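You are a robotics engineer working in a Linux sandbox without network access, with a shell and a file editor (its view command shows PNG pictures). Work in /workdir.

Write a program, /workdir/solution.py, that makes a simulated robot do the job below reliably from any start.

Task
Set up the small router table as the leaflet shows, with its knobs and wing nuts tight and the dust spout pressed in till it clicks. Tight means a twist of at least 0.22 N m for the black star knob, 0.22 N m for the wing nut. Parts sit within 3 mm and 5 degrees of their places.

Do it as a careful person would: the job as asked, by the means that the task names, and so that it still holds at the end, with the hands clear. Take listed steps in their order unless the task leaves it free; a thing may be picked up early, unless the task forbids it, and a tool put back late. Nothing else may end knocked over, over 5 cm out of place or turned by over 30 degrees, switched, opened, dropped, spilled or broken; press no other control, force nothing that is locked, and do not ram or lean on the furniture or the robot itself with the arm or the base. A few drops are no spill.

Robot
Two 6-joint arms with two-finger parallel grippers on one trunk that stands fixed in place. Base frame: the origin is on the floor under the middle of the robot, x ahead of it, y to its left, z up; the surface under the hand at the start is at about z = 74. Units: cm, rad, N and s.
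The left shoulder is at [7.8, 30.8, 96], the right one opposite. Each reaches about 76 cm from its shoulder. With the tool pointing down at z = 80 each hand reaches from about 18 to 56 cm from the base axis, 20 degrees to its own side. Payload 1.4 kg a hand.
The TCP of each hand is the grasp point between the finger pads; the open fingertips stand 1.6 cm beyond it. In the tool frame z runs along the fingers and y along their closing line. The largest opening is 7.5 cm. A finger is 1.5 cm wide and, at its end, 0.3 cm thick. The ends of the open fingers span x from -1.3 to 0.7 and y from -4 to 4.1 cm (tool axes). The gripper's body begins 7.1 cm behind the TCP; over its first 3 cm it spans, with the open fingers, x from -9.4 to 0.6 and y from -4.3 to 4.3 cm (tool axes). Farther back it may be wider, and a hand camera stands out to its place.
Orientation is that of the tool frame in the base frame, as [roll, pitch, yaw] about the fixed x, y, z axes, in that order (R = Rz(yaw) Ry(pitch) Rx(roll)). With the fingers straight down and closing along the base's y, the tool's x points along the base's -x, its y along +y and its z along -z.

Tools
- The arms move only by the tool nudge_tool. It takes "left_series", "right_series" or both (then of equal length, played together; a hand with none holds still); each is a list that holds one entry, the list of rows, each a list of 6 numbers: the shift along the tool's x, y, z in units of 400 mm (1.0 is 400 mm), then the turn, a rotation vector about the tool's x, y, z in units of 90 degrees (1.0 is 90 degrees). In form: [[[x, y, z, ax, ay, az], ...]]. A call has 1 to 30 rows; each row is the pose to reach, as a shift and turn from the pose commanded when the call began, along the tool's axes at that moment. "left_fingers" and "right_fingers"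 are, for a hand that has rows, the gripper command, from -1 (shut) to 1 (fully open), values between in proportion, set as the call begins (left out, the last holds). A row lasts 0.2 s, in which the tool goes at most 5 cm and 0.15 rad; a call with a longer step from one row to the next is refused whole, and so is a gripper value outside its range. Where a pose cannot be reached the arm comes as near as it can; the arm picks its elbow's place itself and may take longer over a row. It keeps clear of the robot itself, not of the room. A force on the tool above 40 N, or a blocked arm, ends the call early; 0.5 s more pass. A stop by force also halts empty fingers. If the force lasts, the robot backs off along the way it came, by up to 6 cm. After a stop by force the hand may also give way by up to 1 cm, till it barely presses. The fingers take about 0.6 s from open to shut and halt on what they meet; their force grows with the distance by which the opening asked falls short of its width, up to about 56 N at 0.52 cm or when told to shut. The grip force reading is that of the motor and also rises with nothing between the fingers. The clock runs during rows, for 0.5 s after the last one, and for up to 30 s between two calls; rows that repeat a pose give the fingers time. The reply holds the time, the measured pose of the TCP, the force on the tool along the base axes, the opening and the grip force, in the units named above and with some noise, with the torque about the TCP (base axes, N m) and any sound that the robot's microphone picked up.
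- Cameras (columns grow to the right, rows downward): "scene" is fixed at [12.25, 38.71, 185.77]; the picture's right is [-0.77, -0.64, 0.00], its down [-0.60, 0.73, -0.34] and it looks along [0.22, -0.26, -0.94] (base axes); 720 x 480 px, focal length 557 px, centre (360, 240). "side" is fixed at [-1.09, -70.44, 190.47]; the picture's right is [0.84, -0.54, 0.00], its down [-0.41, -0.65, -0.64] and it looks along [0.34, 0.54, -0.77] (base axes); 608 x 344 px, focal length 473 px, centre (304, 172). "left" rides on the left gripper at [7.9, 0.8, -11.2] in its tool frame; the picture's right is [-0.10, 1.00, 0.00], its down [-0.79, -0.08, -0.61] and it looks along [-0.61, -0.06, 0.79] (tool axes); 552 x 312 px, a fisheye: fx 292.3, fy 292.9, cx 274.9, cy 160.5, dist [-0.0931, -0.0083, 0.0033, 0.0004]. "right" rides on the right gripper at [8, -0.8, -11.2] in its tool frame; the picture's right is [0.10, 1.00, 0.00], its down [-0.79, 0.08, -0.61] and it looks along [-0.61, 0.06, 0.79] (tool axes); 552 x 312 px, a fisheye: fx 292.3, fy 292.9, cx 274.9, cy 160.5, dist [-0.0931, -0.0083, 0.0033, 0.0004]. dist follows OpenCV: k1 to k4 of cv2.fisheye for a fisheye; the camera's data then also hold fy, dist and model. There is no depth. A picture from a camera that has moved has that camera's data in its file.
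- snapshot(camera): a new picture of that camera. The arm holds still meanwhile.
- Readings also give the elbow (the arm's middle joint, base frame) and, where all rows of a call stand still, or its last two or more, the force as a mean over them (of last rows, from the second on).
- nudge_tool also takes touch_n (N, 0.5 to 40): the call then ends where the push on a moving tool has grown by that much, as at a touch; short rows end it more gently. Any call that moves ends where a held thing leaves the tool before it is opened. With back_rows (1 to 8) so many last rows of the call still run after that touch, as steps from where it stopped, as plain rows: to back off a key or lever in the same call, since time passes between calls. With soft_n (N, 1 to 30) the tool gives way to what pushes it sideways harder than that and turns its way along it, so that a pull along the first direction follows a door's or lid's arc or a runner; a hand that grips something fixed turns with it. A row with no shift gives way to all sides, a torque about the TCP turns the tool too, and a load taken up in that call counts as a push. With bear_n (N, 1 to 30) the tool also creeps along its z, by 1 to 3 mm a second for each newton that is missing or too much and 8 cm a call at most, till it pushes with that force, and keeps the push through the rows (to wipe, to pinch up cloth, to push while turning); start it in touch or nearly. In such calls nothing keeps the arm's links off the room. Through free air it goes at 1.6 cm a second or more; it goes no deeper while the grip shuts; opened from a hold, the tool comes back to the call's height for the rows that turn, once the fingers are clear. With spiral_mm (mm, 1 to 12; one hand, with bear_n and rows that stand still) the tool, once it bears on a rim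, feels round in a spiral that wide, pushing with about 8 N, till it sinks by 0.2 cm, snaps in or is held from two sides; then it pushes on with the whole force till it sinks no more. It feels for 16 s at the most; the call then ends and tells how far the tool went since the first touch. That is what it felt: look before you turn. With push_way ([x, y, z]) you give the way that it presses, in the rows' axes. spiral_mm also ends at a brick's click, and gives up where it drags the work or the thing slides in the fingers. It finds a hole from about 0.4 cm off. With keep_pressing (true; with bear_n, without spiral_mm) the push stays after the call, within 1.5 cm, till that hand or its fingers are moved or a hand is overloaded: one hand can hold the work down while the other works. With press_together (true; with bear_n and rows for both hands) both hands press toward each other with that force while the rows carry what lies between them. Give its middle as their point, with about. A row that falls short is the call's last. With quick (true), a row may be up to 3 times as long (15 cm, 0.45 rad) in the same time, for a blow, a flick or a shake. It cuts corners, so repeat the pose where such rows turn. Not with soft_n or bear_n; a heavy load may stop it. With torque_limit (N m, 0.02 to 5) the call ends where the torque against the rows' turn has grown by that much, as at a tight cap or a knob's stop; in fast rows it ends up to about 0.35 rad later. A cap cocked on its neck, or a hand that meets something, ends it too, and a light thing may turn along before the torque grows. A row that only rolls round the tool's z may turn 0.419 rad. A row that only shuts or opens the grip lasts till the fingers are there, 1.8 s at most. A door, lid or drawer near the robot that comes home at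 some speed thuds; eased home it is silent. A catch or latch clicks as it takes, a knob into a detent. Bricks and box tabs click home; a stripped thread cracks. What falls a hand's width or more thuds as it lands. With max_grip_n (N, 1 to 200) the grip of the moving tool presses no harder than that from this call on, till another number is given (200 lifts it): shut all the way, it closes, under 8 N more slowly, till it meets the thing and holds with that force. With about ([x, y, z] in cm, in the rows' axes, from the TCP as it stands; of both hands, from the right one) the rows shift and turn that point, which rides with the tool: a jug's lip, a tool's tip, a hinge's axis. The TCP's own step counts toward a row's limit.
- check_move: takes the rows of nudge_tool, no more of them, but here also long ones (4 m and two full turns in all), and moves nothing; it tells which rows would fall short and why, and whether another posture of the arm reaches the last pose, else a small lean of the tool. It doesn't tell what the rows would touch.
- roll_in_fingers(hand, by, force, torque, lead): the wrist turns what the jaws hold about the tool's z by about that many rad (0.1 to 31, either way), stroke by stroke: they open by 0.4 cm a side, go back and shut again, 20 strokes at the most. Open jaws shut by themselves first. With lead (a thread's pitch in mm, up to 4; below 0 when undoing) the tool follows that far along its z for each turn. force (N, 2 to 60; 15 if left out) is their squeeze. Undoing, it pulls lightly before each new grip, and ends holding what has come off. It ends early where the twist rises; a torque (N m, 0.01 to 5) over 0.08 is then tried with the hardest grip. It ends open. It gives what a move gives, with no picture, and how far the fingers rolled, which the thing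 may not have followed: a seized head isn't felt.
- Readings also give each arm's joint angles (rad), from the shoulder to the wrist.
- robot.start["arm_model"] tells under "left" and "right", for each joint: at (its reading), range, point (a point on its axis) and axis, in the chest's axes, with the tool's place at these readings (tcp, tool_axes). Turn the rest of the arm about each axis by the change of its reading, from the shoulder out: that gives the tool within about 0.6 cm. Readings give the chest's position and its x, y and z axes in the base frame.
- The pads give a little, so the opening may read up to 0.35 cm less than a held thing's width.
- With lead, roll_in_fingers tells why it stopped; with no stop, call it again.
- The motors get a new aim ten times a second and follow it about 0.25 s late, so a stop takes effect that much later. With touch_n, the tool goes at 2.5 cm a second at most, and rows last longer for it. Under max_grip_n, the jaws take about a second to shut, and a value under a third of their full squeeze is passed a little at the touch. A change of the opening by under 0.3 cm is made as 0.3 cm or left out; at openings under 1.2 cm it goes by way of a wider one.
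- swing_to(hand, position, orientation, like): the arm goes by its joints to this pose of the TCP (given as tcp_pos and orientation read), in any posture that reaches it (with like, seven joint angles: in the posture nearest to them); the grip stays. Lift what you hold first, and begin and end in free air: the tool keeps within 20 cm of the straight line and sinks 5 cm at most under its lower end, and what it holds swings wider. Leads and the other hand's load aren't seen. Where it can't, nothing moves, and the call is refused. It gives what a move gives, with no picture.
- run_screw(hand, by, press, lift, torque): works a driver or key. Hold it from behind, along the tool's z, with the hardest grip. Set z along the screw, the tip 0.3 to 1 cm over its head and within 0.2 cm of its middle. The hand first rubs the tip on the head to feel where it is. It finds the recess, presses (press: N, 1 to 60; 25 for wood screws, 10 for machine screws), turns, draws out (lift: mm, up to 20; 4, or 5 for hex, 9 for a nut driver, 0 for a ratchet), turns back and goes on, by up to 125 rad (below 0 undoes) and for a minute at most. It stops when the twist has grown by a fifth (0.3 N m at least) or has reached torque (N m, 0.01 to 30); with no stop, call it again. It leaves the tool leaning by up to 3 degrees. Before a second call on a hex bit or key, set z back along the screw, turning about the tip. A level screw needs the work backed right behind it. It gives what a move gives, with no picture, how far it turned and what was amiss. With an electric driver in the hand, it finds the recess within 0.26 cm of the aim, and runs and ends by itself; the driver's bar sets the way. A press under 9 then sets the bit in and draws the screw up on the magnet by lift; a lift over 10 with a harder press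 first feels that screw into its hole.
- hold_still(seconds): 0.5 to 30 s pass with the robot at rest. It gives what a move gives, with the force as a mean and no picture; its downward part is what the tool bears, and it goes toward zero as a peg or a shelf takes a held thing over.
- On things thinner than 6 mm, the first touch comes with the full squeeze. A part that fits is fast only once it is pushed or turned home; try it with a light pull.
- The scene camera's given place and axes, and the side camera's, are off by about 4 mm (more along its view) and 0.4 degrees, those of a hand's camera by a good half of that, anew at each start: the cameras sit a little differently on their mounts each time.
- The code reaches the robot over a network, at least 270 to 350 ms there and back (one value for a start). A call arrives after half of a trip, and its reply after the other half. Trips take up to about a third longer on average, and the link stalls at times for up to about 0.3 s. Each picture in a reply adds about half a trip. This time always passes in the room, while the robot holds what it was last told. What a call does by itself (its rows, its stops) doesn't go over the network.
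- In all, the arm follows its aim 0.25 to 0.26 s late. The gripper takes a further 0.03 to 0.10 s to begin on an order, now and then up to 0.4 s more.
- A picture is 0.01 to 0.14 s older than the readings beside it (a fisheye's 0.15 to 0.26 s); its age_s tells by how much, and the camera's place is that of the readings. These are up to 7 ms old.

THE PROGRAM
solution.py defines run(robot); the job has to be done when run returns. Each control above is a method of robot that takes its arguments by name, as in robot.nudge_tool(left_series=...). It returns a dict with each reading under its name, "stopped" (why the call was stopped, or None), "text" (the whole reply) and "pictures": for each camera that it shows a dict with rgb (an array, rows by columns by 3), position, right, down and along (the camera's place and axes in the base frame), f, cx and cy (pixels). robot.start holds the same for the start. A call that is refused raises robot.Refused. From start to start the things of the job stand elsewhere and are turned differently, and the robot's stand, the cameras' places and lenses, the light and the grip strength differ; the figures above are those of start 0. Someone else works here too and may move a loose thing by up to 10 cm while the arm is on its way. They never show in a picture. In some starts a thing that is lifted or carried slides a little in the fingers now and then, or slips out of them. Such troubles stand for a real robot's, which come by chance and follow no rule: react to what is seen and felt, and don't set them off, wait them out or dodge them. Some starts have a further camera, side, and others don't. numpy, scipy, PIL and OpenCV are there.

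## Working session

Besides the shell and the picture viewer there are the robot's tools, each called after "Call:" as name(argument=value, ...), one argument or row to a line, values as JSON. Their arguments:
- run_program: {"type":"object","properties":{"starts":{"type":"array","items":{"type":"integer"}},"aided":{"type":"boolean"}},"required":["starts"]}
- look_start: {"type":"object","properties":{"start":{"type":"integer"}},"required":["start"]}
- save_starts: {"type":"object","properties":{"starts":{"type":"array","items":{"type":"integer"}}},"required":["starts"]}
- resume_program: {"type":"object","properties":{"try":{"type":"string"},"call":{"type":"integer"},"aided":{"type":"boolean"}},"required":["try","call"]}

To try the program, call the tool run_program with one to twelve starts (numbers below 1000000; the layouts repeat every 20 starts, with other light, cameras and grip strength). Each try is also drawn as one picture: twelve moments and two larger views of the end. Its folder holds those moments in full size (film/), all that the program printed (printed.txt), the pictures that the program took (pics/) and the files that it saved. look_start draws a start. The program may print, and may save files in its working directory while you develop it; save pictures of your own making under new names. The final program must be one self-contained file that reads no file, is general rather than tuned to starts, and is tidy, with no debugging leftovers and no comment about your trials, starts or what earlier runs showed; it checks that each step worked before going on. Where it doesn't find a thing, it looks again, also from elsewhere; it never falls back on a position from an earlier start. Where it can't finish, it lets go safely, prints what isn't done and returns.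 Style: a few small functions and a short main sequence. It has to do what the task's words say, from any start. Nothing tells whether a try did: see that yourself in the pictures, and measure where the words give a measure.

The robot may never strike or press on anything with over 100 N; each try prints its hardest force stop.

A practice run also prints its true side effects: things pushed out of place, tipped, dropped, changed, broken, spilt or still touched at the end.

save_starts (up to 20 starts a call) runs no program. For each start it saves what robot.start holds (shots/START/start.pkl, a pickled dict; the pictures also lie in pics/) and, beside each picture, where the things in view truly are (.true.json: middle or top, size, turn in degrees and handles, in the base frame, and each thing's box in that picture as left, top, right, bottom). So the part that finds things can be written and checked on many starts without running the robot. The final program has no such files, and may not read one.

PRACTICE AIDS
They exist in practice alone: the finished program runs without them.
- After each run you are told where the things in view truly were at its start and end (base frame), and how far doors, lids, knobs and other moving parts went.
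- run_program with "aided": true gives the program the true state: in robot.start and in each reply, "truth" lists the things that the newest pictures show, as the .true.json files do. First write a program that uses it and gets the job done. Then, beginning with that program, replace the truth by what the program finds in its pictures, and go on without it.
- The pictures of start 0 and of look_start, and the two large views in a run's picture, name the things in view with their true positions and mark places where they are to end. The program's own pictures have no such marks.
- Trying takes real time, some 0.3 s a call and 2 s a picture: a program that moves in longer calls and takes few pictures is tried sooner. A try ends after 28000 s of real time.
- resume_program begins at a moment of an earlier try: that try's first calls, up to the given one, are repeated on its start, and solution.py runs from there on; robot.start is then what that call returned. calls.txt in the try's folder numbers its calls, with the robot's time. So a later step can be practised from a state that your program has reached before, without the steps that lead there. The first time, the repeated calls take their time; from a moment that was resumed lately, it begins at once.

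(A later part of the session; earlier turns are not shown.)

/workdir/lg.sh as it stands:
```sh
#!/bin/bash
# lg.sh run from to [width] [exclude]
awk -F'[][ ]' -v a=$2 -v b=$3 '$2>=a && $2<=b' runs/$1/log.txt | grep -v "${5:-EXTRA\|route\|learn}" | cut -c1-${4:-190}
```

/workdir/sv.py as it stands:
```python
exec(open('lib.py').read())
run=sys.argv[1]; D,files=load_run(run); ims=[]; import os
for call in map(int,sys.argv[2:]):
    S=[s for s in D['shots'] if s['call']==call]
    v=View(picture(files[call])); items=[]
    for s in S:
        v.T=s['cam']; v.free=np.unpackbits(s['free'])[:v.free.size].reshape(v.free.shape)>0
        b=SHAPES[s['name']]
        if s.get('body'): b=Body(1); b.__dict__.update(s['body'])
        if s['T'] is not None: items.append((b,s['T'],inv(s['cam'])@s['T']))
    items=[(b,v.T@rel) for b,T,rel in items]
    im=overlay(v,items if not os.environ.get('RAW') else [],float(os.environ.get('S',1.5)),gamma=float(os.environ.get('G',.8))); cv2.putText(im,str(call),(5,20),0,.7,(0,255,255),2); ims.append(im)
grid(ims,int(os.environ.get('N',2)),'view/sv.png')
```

```bash
cd /workdir; ./lg.sh 039_start82 60 200 210 'follow\|noted\|held\|part \|peck\|press' | head -90; S=1.2 RAW=1 python3 sv.py 039_start82 190 2>&1 | tail -3; ls runs/039_start82/pics | grep scene
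```

```text
[60 162] table left share 0.9 sd [0.27 0.23 0.36 2.66 5.72 2.83]
[60 162] learn left 0.5 [-0.62  0.39 -0.44 -2.03  3.16  2.78]
[60 162] check fence 0.92 [ 0.74 -0.29  0.45 -0.02 -0.37 -0.27] TRUE [ 0.53 -0.17 -0.  ] tilt 0 yaw 0.0
[61 162] DONE fence TRUE [ 0.53 -0.17 -0.  ] tilt 0 yaw 0.0
[61 162] STATE 1
[61 162] examine washer [23.09 -4.6  74.39]
[61 162] route left [ 10.66  56.97 101.99] len 90.0 gap [1.05 4.  ] 1.9
[63 173] route right [23.66 -1.69 87.79] len 107.0 gap [4.   3.15] 3.3
[66 182] plan washer NONE [22.65 -4.81 74.45] take [inf inf] goal 1.7802996082335 16
[66 182] plan washer [22.65 -4.81] 16 cost 6.1 left first 0.8 to [41.  38.5] 0.5 lean 31.0 31.0
[66 182] examine block [29.94 -7.98 76.39]
[66 182] route right [30.3  -6.45 84.14] len 27.0 gap [3.09 3.36] 3.0
[68 188] plan block [29.56 -8.19] 528 cost 1.6 left first 0.1 to [48.5 46. ] 0.1 lean 5.0 5.0
[68 188] route right [ 10.66 -56.93 101.99] len 99.0 gap [3.24 4.  ] 3.4
[70 202] route left [28.06 -9.15 81.84] len 129.0 gap [4.   1.25] 2.0
[73 215] learn left 0.0 [ 0.    0.   -0.52 -7.66  3.04 -0.  ]
[75 217] learn left 0.0 [ 0.    0.   -0.34 -3.17  1.95 -0.  ]
[77 221] grip block 2.71 F [-1.0, 0.2, 5.0] M [-0.02, 0.05, -0.05] w 2.71 lag [  6.  30.  11. -13.   1. -16.]
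[79 223] route left [47.74 46.27 80.74] len 80.0 gap [1.59 2.54] 2.6
[86 243] examine block [48.57 46.05 76.4 ]
[86 243] route left [48.16 47.8  84.01] len 83.0 gap [0.6 4. ] 1.0
[89 253] examine washer [22.65 -4.81 74.45]
[89 253] route left [ 10.66  56.97 101.99] len 63.0 gap [4. 4.] 4.0
[90 260] route right [22.34 -0.94 87.9 ] len 110.0 gap [4.   3.33] 3.3
[93 270] plan washer [22.62 -4.89] 16 cost 6.2 left first 0.9 to [41.  38.5] 0.5 lean 31.0 31.0
[93 270] route right [ 10.66 -56.93 101.99] len 111.0 gap [3.36 4.  ] 3.3
[95 281] route left [23.82 -5.63 79.04] len 128.0 gap [4.   1.51] 1.9
[98 294] learn left 0.0 [ 0.    0.    0.67 -1.69 -2.52 -0.  ]
[100 296] learn left 0.1 [ 0.    0.    0.86 -0.22 -0.01 -0.  ]
[102 300] grip washer 2.21 F [3.3, -2.1, -0.1] M [0.03, 0.02, -0.04] w 2.21 lag [-10. -34.   8. -22.  12. -19.]
[104 302] route left [40.1  39.97 78.26] len 115.0 gap [0.96 2.22] 1.8
[111 322] examine washer [41.57 38.66 74.4 ]
[111 322] route left [42.74 41.3  81.86] len 44.0 gap [0.64 3.26] 1.5
[113 327] plan washer [41.66 38.82] 16 cost 3.3 left first 0.0 to goal 1.8 lean 10.0 10.0
[113 327] route left [40.22 38.72 79.83] len 45.0 gap [3.12 1.43] 2.0
[115 333] learn left 0.0 [ 0.    0.    0.68  2.64 -2.02  0.  ]
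[117 336] learn left 0.1 [ 0.    0.    0.83  1.32 -3.97 -0.  ]
[119 340] grip washer 2.28 F [-2.9, -0.8, 3.0] M [0.04, 0.07, 0.06] w 2.28 lag [  6.  24. -19. -20.  12.  18.]
[121 342] route left [42.05  5.16 88.27] len 103.0 gap [1.54 1.23] 1.6
[125 355] table left share 0.87 sd [0.48 0.29 0.43 4.53 2.88 3.95]
[125 355] learn left 0.5 [-0.15 -0.76 -0.7  -1.24  1.89 -3.02]
[127 358] table left share 0.87 sd [0.51 0.3  0.42 4.39 2.83 4.12]
[127 358] learn left 1.7 [-0.34  1.85  0.2   4.61  2.54  5.69]
[136 372] table left share 0.87 sd [0.53 0.31 0.51 4.75 3.18 4.16]
[136 372] learn left 0.3 [ 0.73 -0.64  0.06 -0.12  1.76 -0.94]
[136 372] check washer 0.84 [ 0.29  1.1  -0.17 -0.15  0.22 -0.36] TRUE [ 1.38  0.43 -0.  ] tilt 0 yaw -17.0
[137 372] DONE washer TRUE [ 1.38  0.43 -0.  ] tilt 0 yaw -17.0
[137 372] STATE 2
[137 372] examine washer [52.2  10.34 74.39]
[137 372] route left [47.57 12.31 90.57] len 43.0 gap [1.86 3.06] 2.3
[139 379] plan washer NONE [52.27 10.43 74.44] take [inf inf] goal 1.7802996082334437 16
[139 379] plan washer NONE [52.27 10.43 74.44] take [inf inf] goal 1.7802996082334437 16
[139 379] plan washer NONE [52.27 10.43 74.44] take [inf inf] goal 1.7802996082334437 16
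[139 379] plan washer NONE [52.27 10.43 74.44] take [inf inf] goal 1.7802996082334437 16
[139 379] plan washer [52.27 10.43] 16 cost 3.8 left first 0.4 to [31. -4.] 0.4 lean 26.0 26.0
[139 379] haul [-11.     7.15   1.3 ] [ 2.   -3.46  0.  ] cost 16.0 far [0. 0. 0. 0. 0. 0. 0. 0. 0. 0.] yaw -6.0 edge 3.0 []
[139 379] route left [42.99 28.58 89.31] len 47.0 gap [3.34 2.59] 2.8
[141 387] table left share 0.82 sd [0.43 0.5  0.55 5.05 3.58 3.2 ]
[141 387] learn left 0.9 [ 0.14  1.05 -0.62  0.64  6.22 -1.3 ]
[143 392] stud 0.72
[144 395] hauled [  5.23   7.64  -0.59  16.47 -17.76  -0.57] F [-6.0, 9.4, -1.5] M [0.04, 0.06, -0.17] w 0.72 lag [-48.  16. -38. -74. 129.  -3.]
[147 400] route left [34.12 16.17 91.93] len 56.0 gap [1.   3.31] 1.7
[149 406] table left share 0.83 sd [0.34 0.3  0.55 3.92 4.99 2.88]
[149 406] learn left 0.1 [-0.78 -0.45 -0.03 -1.52  1.1  -8.56]
[149 406] haul [ 3.5  -7.68  1.4 ] [-1.53 -1.29  0.  ] cost 14.0 far [0. 0. 0. 0. 0. 0. 0. 0. 0. 0.] yaw 1.0 edge 2.2 []
[149 406] route left [29.24 13.03 89.49] len 55.0 gap [3.48 2.39] 2.9
[151 414] table left share 0.8 sd [0.27 0.34 0.55 3.21 4.13 3.13]
[151 414] learn left 0.1 [-0.09 -0.01  0.38 -0.61 -0.64  4.28]
[153 419] stud 0.53
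[154 422] hauled [  9.36   5.48  -0.81  14.42 -38.83  12.8 ] F [11.1, 4.6, 0.5] M [0.2, 0.11, -0.02] w 0.5 lag [-48. -23.  12.  17. 175. -12.]
[155 423] hauled [ -7.02  -6.13  -1.04 -24.43  33.33  -7.99] F [5.8, 9.8, -1.6] M [-0.09, -0.31, 0.01] w 0.5 lag [-46.  16. -15.  43. 199. -11.]
[158 429] route left [31.81 14.66 91.95] len 51.0 gap [2.87 3.31] 2.9
[160 436] table left share 0.82 sd [0.34 0.32 0.53 3.86 4.43 2.92]
[160 436] learn left 0.2 [-0.57  3.5  -0.05 -0.63  0.28 39.6 ]
[160 436] haul [ 3.5  -7.68  1.4 ] [0. 0. 0.] cost 14.1 far [0. 0. 0. 0. 0. 0. 0. 0. 0. 0.] yaw 0.0 edge 2.1 []
[160 436] examine washer [52.27 10.43 74.44]
[160 436] route left [48.49 10.09 87.93] len 36.0 gap [3.24 2.99] 3.1
[162 440] plan washer NONE [52.5  10.33 74.31] take [inf inf] goal 1.7802996082335107 16
[162 440] plan washer NONE [52.5  10.33 74.31] take [inf inf] goal 1.7802996082335107 16
[162 440] plan washer NONE [52.5  10.33 74.31] take [inf inf] goal 1.7802996082335107 16
[162 440] plan washer NONE [52.5  10.33 74.31] take [inf inf] goal 1.7802996082335107 16
[162 440] plan washer [52.5  10.33] 16 cost 4.3 left first 0.9 to [31. -4.] 0.4 lean 26.0 26.0
[162 440] haul [ 3.5  -7.68  1.4 ] [0. 0. 0.] cost 13.1 far [0. 0. 0. 0. 0. 0. 0. 0. 0. 0.] yaw 0.0 edge 2.1 []
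[162 440] drag washer left [0. 8. 0.] hold 0.2 cost 4.5 2.8 [] lean 14.0
[162 440] drag washer right [ 0.51 -2.55  0.  ] hold 0.7 cost 11.9 10.0 [] lean 24.0
[162 440] route left [50.81 10.44 81.11] len 52.0 gap [3.11 1.85] 2.2
[164 475] learn left 0.1 [  0.     0.    -0.34  -5.7  -17.88   0.  ]
[167 484] drawn [-3.38  9.48  0.29] F [3.2, -3.4, 4.2] M [-0.03, 0.06, 0.06] w 0.0 lag [16. -2. 34. 11. -5.  8.]
[168 487] examine washer [52.22 18.14 74.37]
[168 487] route left [48.94 20.15 90.94] len 51.0 gap [-0.89  3.78] -0.7
000_scene.json
000_scene.png
008_scene.json
008_scene.png
237_scene.json
237_scene.png
246_scene.json
246_scene.png
254_scene.json
254_scene.png
264_scene.json
264_scene.png
274_scene.json
274_scene.png
284_scene.json
284_scene.png
294_scene.json
294_scene.png
```

```bash
cd /workdir; ./lg.sh 039_start82 167 215 210 'follow\|learn\|peck\|press' | grep -v "noted [a-v]" | head -70; S=1.2 RAW=1 python3 sv.py 039_start82 8 139 164 195 2>&1 | tail -3; grep -n "^\[19[0-9].*table seen" runs/039_start82/log.txt
```

```text
[167 484] drawn [-3.38  9.48  0.29] F [3.2, -3.4, 4.2] M [-0.03, 0.06, 0.06] w 0.0 lag [16. -2. 34. 11. -5.  8.]
[168 487] examine washer [52.22 18.14 74.37]
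[168 487] route left [48.94 20.15 90.94] len 51.0 gap [-0.89  3.78] -0.7
[170 492]    noted washer [52.18 19.01 74.41] 0.8 [0.9  0.84] [8.79 0.07 0.06] tilt 0.3/0 yaw -0.3/-45.0
[170 492] dragged [0. 8. 0.] [-0.04  8.86  0.04]
[170 492] plan washer NONE [52.18 19.01 74.41] take [inf inf] goal 1.7802996082335107 16
[170 492] plan washer NONE [52.18 19.01 74.41] take [inf inf] goal 1.7802996082335107 16
[170 492] plan washer NONE [52.18 19.01 74.41] take [inf inf] goal 1.7802996082335107 16
[170 492] plan washer NONE [52.18 19.01 74.41] take [inf inf] goal 1.7802996082335107 16
[170 492] plan washer [52.18 19.01] 16 cost 3.8 left first 0.4 to [28.5 -9. ] 0.4 lean 26.0 26.0
[170 492] haul [ 3.5  -7.68  1.4 ] [ 1.73 -1.    0.  ] cost 15.9 far [0. 0. 0. 0. 0. 0. 0. 0. 0. 0.] yaw 2.0 edge 4.2 []
[170 492] route left [27.12 11.   89.52] len 37.0 gap [4.   2.39] 2.7
[172 499] table left share 0.85 sd [0.38 0.41 0.64 4.38 3.83 3.87]
[174 504] stud 0.5
[175 506] hauled [-1.21  0.38 -0.66  1.19  1.67 -4.02] F [-8.9, 4.3, 0.1] M [-0.08, -0.19, 0.05] w 0.5 lag [  15.   12.  -55. -143.  -48.   37.]
[178 511] route left [32.82 14.15 91.95] len 55.0 gap [2.5  3.31] 2.6
[180 518] table left share 0.84 sd [0.32 0.34 0.53 3.95 4.53 2.87]
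[180 518] haul [ 3.5  -7.68  1.4 ] [0. 0. 0.] cost 14.0 far [0. 0. 0. 0. 0. 0. 0. 0. 0. 0.] yaw 0.0 edge 3.9 []
[180 518] examine washer [52.18 19.01 74.41]
[180 518] route left [48.87 20.99 90.98] len 43.0 gap [3.2  3.46] 3.3
[182 524]    noted washer [52.11 19.03 74.41] 0.74 [0.88 0.76] [8.09 0.3  0.11] tilt 0.1/0 yaw -0.1/-45.0
[182 524] plan washer NONE [52.11 19.03 74.41] take [inf inf] goal 1.780299608233516 16
[182 524] plan washer NONE [52.11 19.03 74.41] take [inf inf] goal 1.780299608233516 16
[182 524] plan washer NONE [52.11 19.03 74.41] take [inf inf] goal 1.780299608233516 16
[182 524] plan washer NONE [52.11 19.03 74.41] take [inf inf] goal 1.780299608233516 16
[182 524] plan washer [52.11 19.03] 16 cost 3.8 left first 0.4 to [31. -4.] 0.4 lean 26.0 26.0
[182 524] haul [ 3.5  -7.68  1.4 ] [0. 0. 0.] cost 14.3 far [0. 0. 0. 0. 0. 0. 0. 0. 0. 0.] yaw 0.0 edge 3.9 []
[182 524] drag washer left [0.  2.6 0. ] hold 0.7 cost 8.1 4.8 [] lean 14.0
[182 524] route left [50.77 20.59 81.15] len 27.0 gap [4.   1.81] 2.2
[184 558] part washer share 0.84 moved [-0.68 -0.1   0.32 -0.18 -0.05 -0.06] truth [7.4  0.21 0.43] tilt 0.3/0 yaw -0.1/-45.0
[187 565] drawn [-6.26  4.04 -6.6 ] F [4.4, -3.4, 2.5] M [-0.03, 0.03, 0.03] w 0.0 lag [ 22. -17.  30.   8. -22.  16.]
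[188 568] examine washer [52.04 21.62 74.44]
[188 568] route left [48.64 23.51 91.01] len 45.0 gap [-1.09  3.49] -0.7
[190 573]    noted washer [52.28 19.57 74.45] 0.74 [0.87 0.79] [ 7.81 -1.3   0.48] tilt 0.2/0 yaw -0.3/-39.0
[190 573] dragged [0.  2.6 0. ] [0.24 0.55 0.01]
[190 573] plan washer NONE [52.28 19.57 74.45] take [inf inf] goal 1.780299608234776 16
[190 573] plan washer NONE [52.28 19.57 74.45] take [inf inf] goal 1.780299608234776 16
[190 573] plan washer NONE [52.28 19.57 74.45] take [inf inf] goal 1.780299608234776 16
[190 573] plan washer NONE [52.28 19.57 74.45] take [inf inf] goal 1.780299608234776 16
[190 573] plan washer [52.28 19.57] 16 cost 4.0 left first 0.6 to [33.5  1. ] 0.4 lean 26.0 26.0
[190 573] haul [ 3.5  -7.68  1.4 ] [0. 0. 0.] cost 13.6 far [0. 0. 0. 0. 0. 0. 0. 0. 0. 0.] yaw 0.0 edge 3.9 []
[190 573] haul [ 3.5  -7.68  1.4 ] [0. 0. 0.] cost 13.6 far [0. 0. 0. 0. 0. 0. 0. 0. 0. 0.] yaw 0.0 edge 3.9 []
[190 573] TROUBLE the washer is out of reach
[192 606] route left [ 10.66  56.97 101.99] len 87.0 gap [3.51 4.  ] 3.6
[195 616] table seen scene 0.92 [-0.14 -0.05  0.13 -0.    0.    0.01]
[195 616]    noted washer [52.19 19.63 74.39] 0.75 [0.83 0.85] [ 6.92 -0.67 -0.07] tilt 0.1/0 yaw 10.0/-39.0
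[196 616] table seen side 0.94 [-0.14 -0.06 -0.02 -0.    0.    0.01]
[196 616] examine washer [52.19 19.63 74.39]
[196 616] route left [47.84 19.03 90.69] len 79.0 gap [4.   3.38] 3.4
[199 632]    noted washer [52.31 19.48 74.4 ] 0.8 [0.87 0.88] [ 8.08 -2.22 -0.01] tilt 0.3/0 yaw 0.0/-39.0
[199 632] plan washer NONE [52.31 19.48 74.4 ] take [inf inf] goal 1.7802996082347866 16
[199 632] plan washer NONE [52.31 19.48 74.4 ] take [inf inf] goal 1.7802996082347866 16
[199 632] plan washer NONE [52.31 19.48 74.4 ] take [inf inf] goal 1.7802996082347866 16
[199 632] plan washer NONE [52.31 19.48 74.4 ] take [inf inf] goal 1.7802996082347866 16
[199 632] plan washer [52.31 19.48] 16 cost 4.2 left first 0.8 to [33.5  1. ] 0.4 lean 26.0 26.0
[199 632] haul [ 3.5  -7.68  1.4 ] [0. 0. 0.] cost 13.5 far [0. 0. 0. 0. 0. 0. 0. 0. 0. 0.] yaw 0.0 edge 3.9 []
[199 632] haul [ 3.5  -7.68  1.4 ] [0. 0. 0.] cost 13.5 far [0. 0. 0. 0. 0. 0. 0. 0. 0. 0.] yaw 0.0 edge 3.9 []
[199 632] TROUBLE the washer is out of reach
[201 665] route left [ 10.66  56.97 101.99] len 81.0 gap [3.05 4.  ] 3.2
[203 672] table seen scene 0.92 [-0.14 -0.05  0.13 -0.    0.    0.01]
[203 672]    noted washer [52.19 19.63 74.39] 0.75 [0.83 0.85] [ 6.91 -0.68 -0.07] tilt 0.1/0 yaw 10.0/-39.0
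[204 672] table seen side 0.94 [-0.14 -0.05 -0.02 -0.    0.    0.01]
[204 672] examine washer [52.19 19.63 74.39]
[204 672] route left [47.09 20.49 90.47] len 78.0 gap [4.   2.88] 3.3
[206 686]    noted washer [52.42 19.44 74.22] 0.35 [0.36 0.94] [ 9.19 -2.63 -1.75] tilt 0.5/0 yaw -0.0/-39.0
[206 686] plan washer NONE [52.42 19.44 74.22] take [inf inf] goal 1.8040235893027443 16
[206 686] plan washer NONE [52.42 19.44 74.22] take [inf inf] goal 1.8040235893027443 16
[206 686] plan washer NONE [52.42 19.44 74.22] take [inf inf] goal 1.8040235893027443 16
[206 686] plan washer NONE [52.42 19.44 74.22] take [inf inf] goal 1.8040235893027443 16
[206 686] plan washer [52.42 19.44] 16 cost 5.0 left first 1.5 to [33.5 11. ] 0.5 lean 31.0 31.0
    v=View(picture(files[call])); items=[]
                   ~~~~~^^^^^^
KeyError: 8
343:[195 616] table seen scene 0.92 [-0.14 -0.05  0.13 -0.    0.    0.01]
354:[196 616] table seen side 0.94 [-0.14 -0.06 -0.02 -0.    0.    0.01]
```

```bash
cd /workdir; S=1.2 RAW=1 python3 sv.py 039_start82 195 139 164 184 2>&1 | tail -3; ./lg.sh 039_start82 0 35 200 'follow\|learn\|peck\|press\|route' | head -50; ls runs | grep -E "start(2|22|42|62|82)$"
```

```text
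[6 16] table seen scene 0.94 [-0.11  0.13  0.57 -0.   -0.    0.  ]
[6 16]    noted fence [38.22 41.71 76.4 ] 0.83 [0.86 0.96] [ 6.2  -0.89 -0.03] tilt 0.2/0 yaw 1.2/1.0
[6 16]    noted washer [23.09 -4.6  74.39] 0.83 [0.87 0.93] [ 7.87 -1.96 -0.05] tilt 0.1/0 yaw 0.0/-9.0
[6 16]    noted featherboard [48.9  62.01 74.6 ] 0.79 [0.89 0.84] [ 4.99 -0.93 -0.01] tilt 0.1/0 yaw -158.0/-158.0
[6 16]    noted riser [37.79 71.37 74.6 ] 0.78 [0.86 0.87] [ 4.86 -0.32  0.03] tilt 0.1/0 yaw 8.6/-172.0
[6 16]    noted nut [ 26.44 -18.61  74.52] 0.77 [0.79 0.97] [ 8.47 -3.   -1.89] tilt 114.0/90 yaw 171.1/177.0
[6 16]    noted washer [52.2  10.34 74.39] 0.77 [0.86 0.85] [ 7.97 -0.56 -0.06] tilt 0.0/0 yaw 10.0/-52.0
[6 16]    noted nut [ 52.42 -29.88  74.62] 0.73 [0.76 0.94] [10.11 -3.92 -0.8 ] tilt 90.0/90 yaw -58.5/-52.0
[6 16]    noted block [29.94 -7.98 76.39] 0.73 [0.76 0.94] [ 8.44 -1.81 -0.07] tilt 0.2/0 yaw 142.5/-37.0
[6 16]    noted spout [62.34 56.21 75.92] 0.69 [0.75 0.89] [5.4  0.06 0.24] tilt 94.4/94 yaw -31.0/148.0
[6 16]    noted rack [ 48.85 -13.56  74.59] 0.66 [0.86 0.68] None
[6 16]    noted knob [ 37.84 -11.34  75.16] 0.65 [0.7  0.89] [ 8.4  -1.4  -0.07] tilt 0.2/0 yaw 8.1/-117.0
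[6 16]    noted guard [ 54.33 -18.17  75.79] 0.63 [0.63 1.  ] [10.29 -2.73 -3.07] tilt 0.2/7 yaw -147.5/-151.0
[6 16]    noted knob [ 32.93 -19.82  75.17] 0.63 [0.69 0.86] [ 8.32 -2.22 -0.02] tilt 0.2/0 yaw 49.2/45.0
[7 16] table seen side 0.9 [-1.21 -0.19 -0.04 -0.    0.   -0.  ]
[10 33] table left share 0.9 sd [0.3  0.28 0.5  3.49 4.79 2.65]
[12 38] table left share 0.92 sd [0.25 0.36 0.56 3.96 5.07 3.1 ]
[14 42] table left share 0.86 sd [0.25 0.5  0.6  3.68 4.21 3.08]
[16 47] table left share 0.9 sd [0.43 0.3  0.44 2.85 3.6  2.7 ]
[18 52] table left share 0.92 sd [0.44 0.27 0.57 2.96 4.24 2.75]
[20 56] table left share 0.86 sd [0.31 0.31 0.56 3.45 4.96 2.78]
[24 75] table right share 0.84 sd [0.27 0.42 0.46 5.   5.68 3.46]
[26 80] table right share 0.9 sd [0.39 0.29 0.47 3.25 4.14 2.92]
[28 85] table right share 0.89 sd [0.42 0.3  0.41 2.98 3.56 2.76]
[30 90] table right share 0.81 sd [0.32 0.59 0.43 2.99 3.9  3.63]
[32 95] table right share 0.87 sd [0.26 0.47 0.48 3.71 4.41 2.76]
[34 100] table right share 0.82 sd [0.31 0.39 0.48 4.16 4.94 3.11]
[34 100] STATE 0
[34 100] plan fence [38.22 41.71] 40 cost 1.5 left first 0.0 to goal 0.0 lean 11.0 10.0
[34 100] examine fence [38.22 41.71 76.4 ]
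002_start2
003_start2
009_start2
026_start2
027_start2
028_start2
030_start2
031_start22
032_start22
033_start22
034_start42
035_start42
036_start42
038_start62
039_start82
```

View /workdir/view/sv.png

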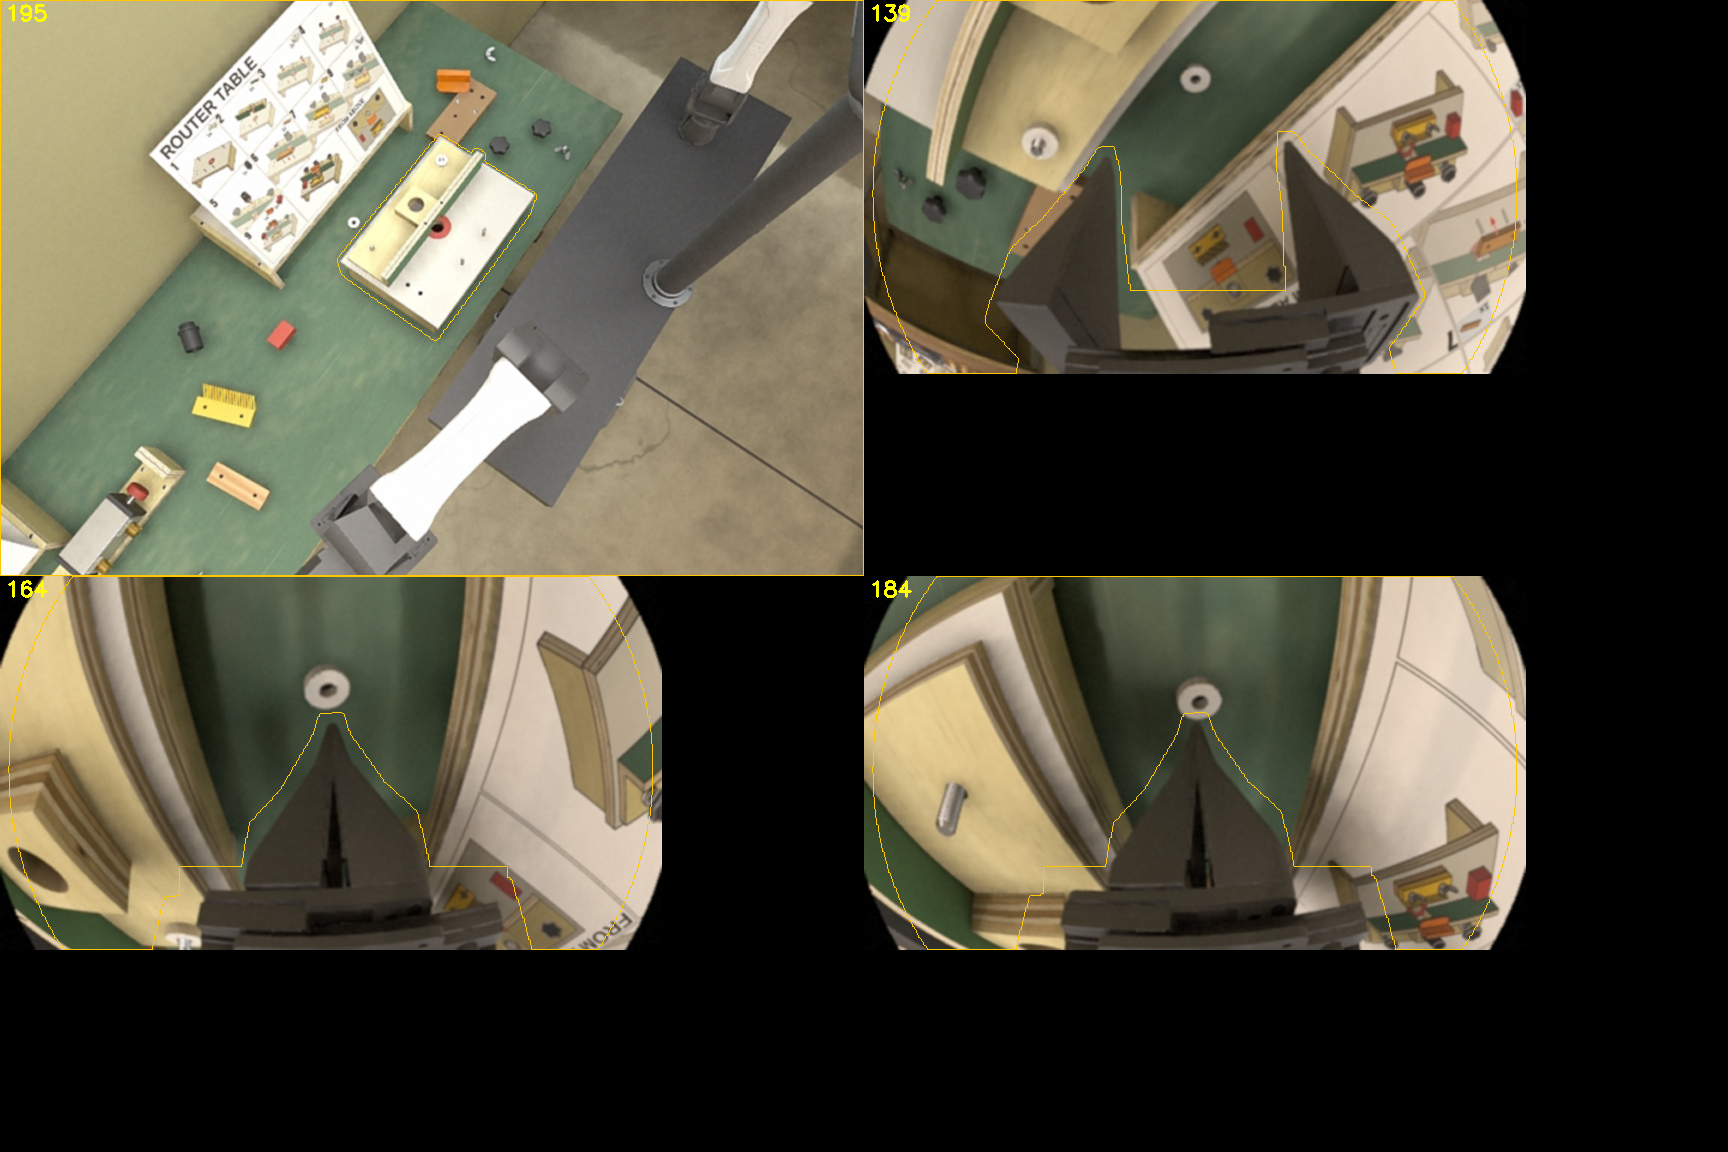

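```bash
cd /workdir; grep -h "washer" runs/038_start62/log.txt | grep "plan\|drag" | cut -c1-170 | head -30; grep -h "haul" runs/038_start62/log.txt | cut -c1-150 | head; echo; grep -h "washer" runs/036_start42/log.txt | grep "plan\|drag" | cut -c1-170 | head -30; cat dry.py | head -70; cat lib.py | head -60; cat src/b_body.py | sed -n '/^def gripper/,/^SHAPES/p' | head -70
```

```text
[66 179] plan washer NONE [21.79 -5.13 74.42] take [inf inf] goal 1.7802996082334464 16
[66 179] plan washer [21.79 -5.13] 16 cost 7.3 left first 2.0 to [45. 38.] 0.5 lean 31.0 31.0
[88 237] plan washer [21.74 -5.05] 16 cost 8.8 right first 1.9 to [ 40. -27.] 0.5 lean 31.0 31.0
[107 286] plan washer [21.8  -5.11] 16 cost 9.8 right first 3.0 to [ 40. -27.] 0.5 lean 31.0 31.0
[123 321] plan washer [ 40.18 -27.16] 16 cost 4.8 right first 0.0 to [ 27.5 -12. ] 0.0 lean 10.0 10.0
[141 364] plan washer [ 27.32 -11.86] 16 cost 3.3 left first 0.0 to goal 1.8 lean 10.0 10.0
[183 468] plan washer NONE [51.39  9.75 74.39] take [inf inf] goal 1.780299918665864 16
[183 468] plan washer NONE [51.39  9.75 74.39] take [inf inf] goal 1.780299918665864 16
[183 468] plan washer NONE [51.39  9.75 74.39] take [inf inf] goal 1.780299918665864 16
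[183 468] plan washer NONE [51.39  9.75 74.39] take [inf inf] goal 1.780299918665864 16
[183 468] plan washer [51.39  9.75] 16 cost 3.6 left first 0.3 to [35.   5.5] 0.3 lean 21.0 21.0
[215 548] plan washer NONE [51.57  9.92 74.42] take [inf inf] goal 1.7803001769625175 16
[215 548] plan washer NONE [51.57  9.92 74.42] take [inf inf] goal 1.7803001769625175 16
[215 548] plan washer NONE [51.57  9.92 74.42] take [inf inf] goal 1.7803001769625175 16
[215 548] plan washer NONE [51.57  9.92 74.42] take [inf inf] goal 1.7803001769625175 16
[215 548] plan washer [51.57  9.92] 16 cost 3.8 left first 0.4 to [37.5 13. ] 0.4 lean 26.0 26.0
[215 548] drag washer left [0. 8. 0.] hold 0.2 cost 3.0 1.0 [] lean 7.0
[223 598] plan washer NONE [51.25 18.58 74.41] take [inf inf] goal 1.7803001771161349 16
[223 598] plan washer NONE [51.25 18.58 74.41] take [inf inf] goal 1.7803001771161349 16
[223 598] plan washer NONE [51.25 18.58 74.41] take [inf inf] goal 1.7803001771161349 16
[223 598] plan washer NONE [51.25 18.58 74.41] take [inf inf] goal 1.7803001771161349 16
[223 598] plan washer [51.25 18.58] 16 cost 3.6 left first 0.3 to [35.   5.5] 0.3 lean 20.0 21.0
[223 598] drag washer left [0. 8. 0.] hold 0.2 cost 2.5 2.1 [] lean 7.0
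[231 643] plan washer NONE [51.07 27.34 74.4 ] take [inf inf] goal 1.7803001771549347 16
[231 643] plan washer NONE [51.07 27.34 74.4 ] take [inf inf] goal 1.7803001771549347 16
[231 643] plan washer NONE [51.07 27.34 74.4 ] take [inf inf] goal 1.7803001771549347 16
[231 643] plan washer NONE [51.07 27.34 74.4 ] take [inf inf] goal 1.7803001771549347 16
[231 643] plan washer [51.07 27.34] 16 cost 3.5 left first 0.3 to [37.5 13. ] 0.2 lean 15.0 15.0
[231 643] drag washer left [-3.06  7.39  0.  ] hold 0.2 cost 1.9 1.6 [] lean 0.0
[240 689] plan washer [47.53 33.76] 16 cost 3.6 left first 0.2 to goal 1.9 lean 5.0 5.0
[183 468] haul [-11.     7.15   1.3 ] [ 0.35 -1.97  0.  ] cost 16.5 far [0. 0. 0. 0. 0. 0. 0. 0. 0. 0.] yaw -3.0 edge 3.0 []
[188 480] hauled [ 1.29  7.95 -0.82 15.69 -5.74 -0.06] F [-4.4, 10.4, -1.5] M [-0.03, -0.08, -0.16] w 0.7 lag [-53.  19. -35. -29. 147. -15.]
[193 491] haul [-11.     7.15   1.3 ] [ 0.35 -1.97  0.  ] cost 14.9 far [0. 0. 0. 0. 0. 0. 0. 0. 0. 0.] yaw -3.0 edge 2.7 []
[198 504] hauled [ 2.56  5.78 -0.34 15.4  -9.83 -8.49] F [-4.4, 8.2, 0.1] M [0.08, -0.08, -0.21] w 0.7 lag [-49.  19. -33. -31. 147. -18.]
[203 516] haul [-3.5  -7.68  1.4 ] [-1.29 -1.53  0.  ] cost 14.8 far [0. 0. 0. 0. 0. 0. 0. 0. 0. 0.] yaw 3.0 edge 2.8 []
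[208 530] hauled [ 1.95  2.26 -1.55  7.68 -9.87  4.99] F [4.9, 6.7, -0.4] M [0.02, -0.31, -0.09] w 0.52 lag [-33. -23.  16.  11. 148.  -9.]
[213 541] haul [ 3.5  -7.68  1.4 ] [0. 0. 0.] cost 15.8 far [0. 0. 0. 0. 0. 0. 0. 0. 0. 0.] yaw 0.0 edge 3.2 []
[215 548] haul [ 3.5  -7.68  1.4 ] [0. 0. 0.] cost 15.1 far [0. 0. 0. 0. 0. 0. 0. 0. 0. 0.] yaw 0.0 edge 3.2 []
[223 598] haul [ 3.5  -7.68  1.4 ] [0. 0. 0.] cost 17.8 far [0. 0. 0. 0. 0. 0. 0. 0. 0. 0.] yaw 0.0 edge 3.2 []
[231 643] haul [ 3.5  -7.68  1.4 ] [0. 0. 0.] cost 20.0 far [0. 0. 0. 0. 0. 0. 0. 0. 0. 0.] yaw 0.0 edge 3.2 []

exec(open('lib.py').read())
sys.tracebacklimit=6
import types,time,traceback,os
VERB=os.environ.get('V')
def log(*a):
    if VERB and (a[0] in('plan','drag','haul') or VERB=='2'): print('  ',*a)
    if a[0]=='plan': EV.append(a[1][:4]+('!' if isinstance(a[2],str) else a[6][0]+f'{a[5]:.0f}'))
    if a[0]=='drag': EV.append('DRAG')
    if a[0]=='haul': EV.append(f'HAUL{a[2][:2].round()}y{a[8]:.0f}e{a[10]:.0f}{a[11] or ""}')
rd=off=tru=shot=freeze=lambda *a:None
def follow(s,path,push=0,opening=None):
    if np.isinf(strain(np.array(path))).any(): EV.append('LIMIT')
    s.q=s.aim=np.array(path[-1]); s.width=opening or s.width; s.reply={'left_moment':[0,0,1],'heard':'snap'}; return np.zeros(6)
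Arm.follow=follow; Arm.look=lambda s:None; Arm.settle=lambda s:None
def grip(s,o): s.width=o or W[0]
Arm.grip=grip; W=[0]
_pick=pick
def pick(shop,arm,part,G,width): W[0]=width; _pick(shop,arm,part,G,width)
sight_part=sight_held=lambda *a:None
sight_table=lambda shop,*a:shop.table.T
def examine(shop,part):
    p=part.middle(); arm=shop.nearest(p); travel(shop,arm,viewpoint(shop,arm,p+1.2*(at(part.T,part.body.edges[::7,:3])-p),16+norm(np.ptp(part.body.edges[:,:3],axis=0))/3),7.5); e=arm.camera()[:3,3]-p; VIEWS.append(f'{np.degrees(np.arccos(unit(e)[2])):.0f}/{norm(e):.0f}'); return part
thread_takes=lambda *a:True
check=lambda *a:None; snap_in=lambda *a:None
CACHE=pickle.load(open('dry.pkl','rb')) if os.path.exists('dry.pkl') else {}
for st in map(int,sys.argv[1:]):
    S=pickle.load(open(f'shots/{st}/start.pkl','rb')); tr=all_truth(st); EV=[]; VIEWS=[]; t0=time.time()
    shop=Shop(types.SimpleNamespace(start=S))
    if st not in CACHE:
        v=View(S['pictures']['scene']); b=bench_outline(v); L=find(v,['leaflet'],b)[0]; v.blank(L.body,L.T); R=find(v,['rack'],b)
        CACHE[st]=b,L.T,R[0].T if R else None; pickle.dump(CACHE,open('dry.pkl','wb'))
    shop.bench,L,R=CACHE[st]
    shop.things+=[Thing(k,true_pose(k,t)) for k,ts in tr.items() for t in ts if k in HEIGHT or k=='table']+[Thing('leaflet',L)]+([Thing('rack',R)] if R is not None else [])
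    shop.table=shop.named('table')[0]
    shop.things.append(Thing('stores',shift(0,5+max(at(t.T,t.body.edges[:,:3])[:,1].max() for t in shop.loose()),BENCH)))
    if os.environ.get('CACHE'): continue
    try:
        while shop.steps: shop.stowed=0; fit(shop); shop.steps.pop(0)
    except Trouble as e: EV.append(f'TROUBLE {e}'); exec(open('map.py').read()); draw_map(shop,f'view/map{st}.png'); pickle.dump([(t.name,t.T) for t in shop.things],open(f'/tmp/th{st}.pkl','wb'))
    print(st,*EV,*(VIEWS if VERB else []),f'{time.time()-t0:.0f}s',flush=True)
import pickle,json,glob,sys
for _f in sorted(glob.glob('/workdir/src/*.py')): exec(compile(open(_f).read(),_f,'exec'))
from plot import panel,grid
np.set_printoptions(precision=2,suppress=True,linewidth=170)
def things(tr):
    T={}
    for t in (tr['things'] if isinstance(tr,dict) else tr): T.setdefault(t['name'].split()[-1],[]).append(t)
    return T
def overlay(v,items,s=2,crop=None,gamma=1):
    im=cv2.resize((255*(v.rgb[:,:,::-1]/255)**gamma).astype('u1'),None,fx=s,fy=s,interpolation=cv2.INTER_CUBIC)
    m=cv2.resize(v.free.astype("u1"),None,fx=s,fy=s,interpolation=cv2.INTER_NEAREST)
    if crop is None: cv2.drawContours(im,cv2.findContours(m,cv2.RETR_LIST,cv2.CHAIN_APPROX_NONE)[0],-1,(0,200,255),1)
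    for i,(b,T) in enumerate(items):
        E=v.edges(b,T,[x for k,x in enumerate(items) if k!=i])
        for u in v.pixel(at(T,E[:,:3])): cv2.circle(im,(int((u[0]+.5)*s*8),int((u[1]+.5)*s*8)),5,[(255,0,255),(255,255,0),(255,0,0),(0,0,255)][i%4],-1,cv2.LINE_AA,3)
    if crop is not None:
        c,r=crop; u=v.pixel(np.array(c,float)); im=cv2.getRectSubPix(im,(int(2*r*s),int(2*r*s)),(float(u[0]*s),float(u[1]*s)))
    return im
HEIGHT=dict(fence=4.8,riser=1.2,featherboard=1.2,washer=.8,knob=2.6,block=3.6,spout=5.2,guard=3.6,nut=2.2)
def true_pose(kind,t):
    if kind=='table': return shift(*t['centre'][:2],TOP)@turn(Z,np.radians(t['yaw']))
    return shift(*t['centre'])@turn(Z,np.radians(t['yaw']))@turn(X if kind in('guard','nut') else Y,np.radians(t['tilt']))@shift(z=-HEIGHT[kind]/2)
def log(*a): print(*a)
def record(a): pass
def all_truth(st):
    T={}
    for f in glob.glob(f'/workdir/shots/{st}/pics/*.true.json'):
        for t in json.load(open(f))['things']: T[(t['name'],tuple(t['centre']))]=t
    return things(list(T.values()))
def load_run(run):
    """calibrated views of a dev run: {call: view}"""
    D=pickle.load(open(f'runs/{run}/log.pkl','rb'))
    snaps=[int(l.split()[0]) for l in open(f'runs/{run}/calls.txt') if 'snapshot' in l]
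    files=sorted((f for f in glob.glob(f'runs/{run}/pics/*.png') if not f.split('/')[-1].startswith('000')),key=lambda f:int(f.split('/')[-1].split('_')[0]))
    return D,dict(zip(snaps[-len(files):],files))
def picture(f):
    return dict(json.load(open(f[:-4]+'.json')),rgb=cv2.imread(f)[:,:,::-1])
def hand_view(D,files,call):
    f=files[call]; h=f.split('_')[-1][:-4]; v=View(picture(f))
    S=pickle.loads(D['states'][max([k for k in D['states'] if k<=call] or [min(D['states'])])])
    a=Arm.__new__(Arm); a.__dict__.update(S['arms'][h=='right'])
    r=[r for r in D['rec'] if r['h']==h and r['call']<call][-1]; a.q,a.aim,a.width=r['q'],r['aim'],r['w']
    v.T,v.free[-70:,150:-130]=a.camera(),False; v.blank(gripper(a.width),a.hand(),3)
    for s in D['shots']:
        if s['call']==call and s.get('cam') is not None: v.T=s['cam']
    v.arm=a
    return v
class _R: Refused=Exception
def shop_at(D,call):
    """the shop as frozen last before this call, with the arms as recorded at the call"""
    exec(open('dev_head.py').read().split('def thaw')[1].split('def run')[0].join(['def thaw','']),globals())
    shop,_=thaw(_R(),D['states'][max([k for k in D['states'] if k<=call] or [min(D['states'])])])
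    for a in shop.arms:
        r=[r for r in D['rec'] if r['h']==a.name and r['call']<=call]
        if r: a.q,a.aim,a.width=r[-1]['q'],r[-1]['aim'],r[-1]['w']
    for s in D['shots']:
        if s['call']<=call and s['name']=='table' and s['T'] is not None: shop.table.T=level(s['T'],shop.table.T)
    return shop
```

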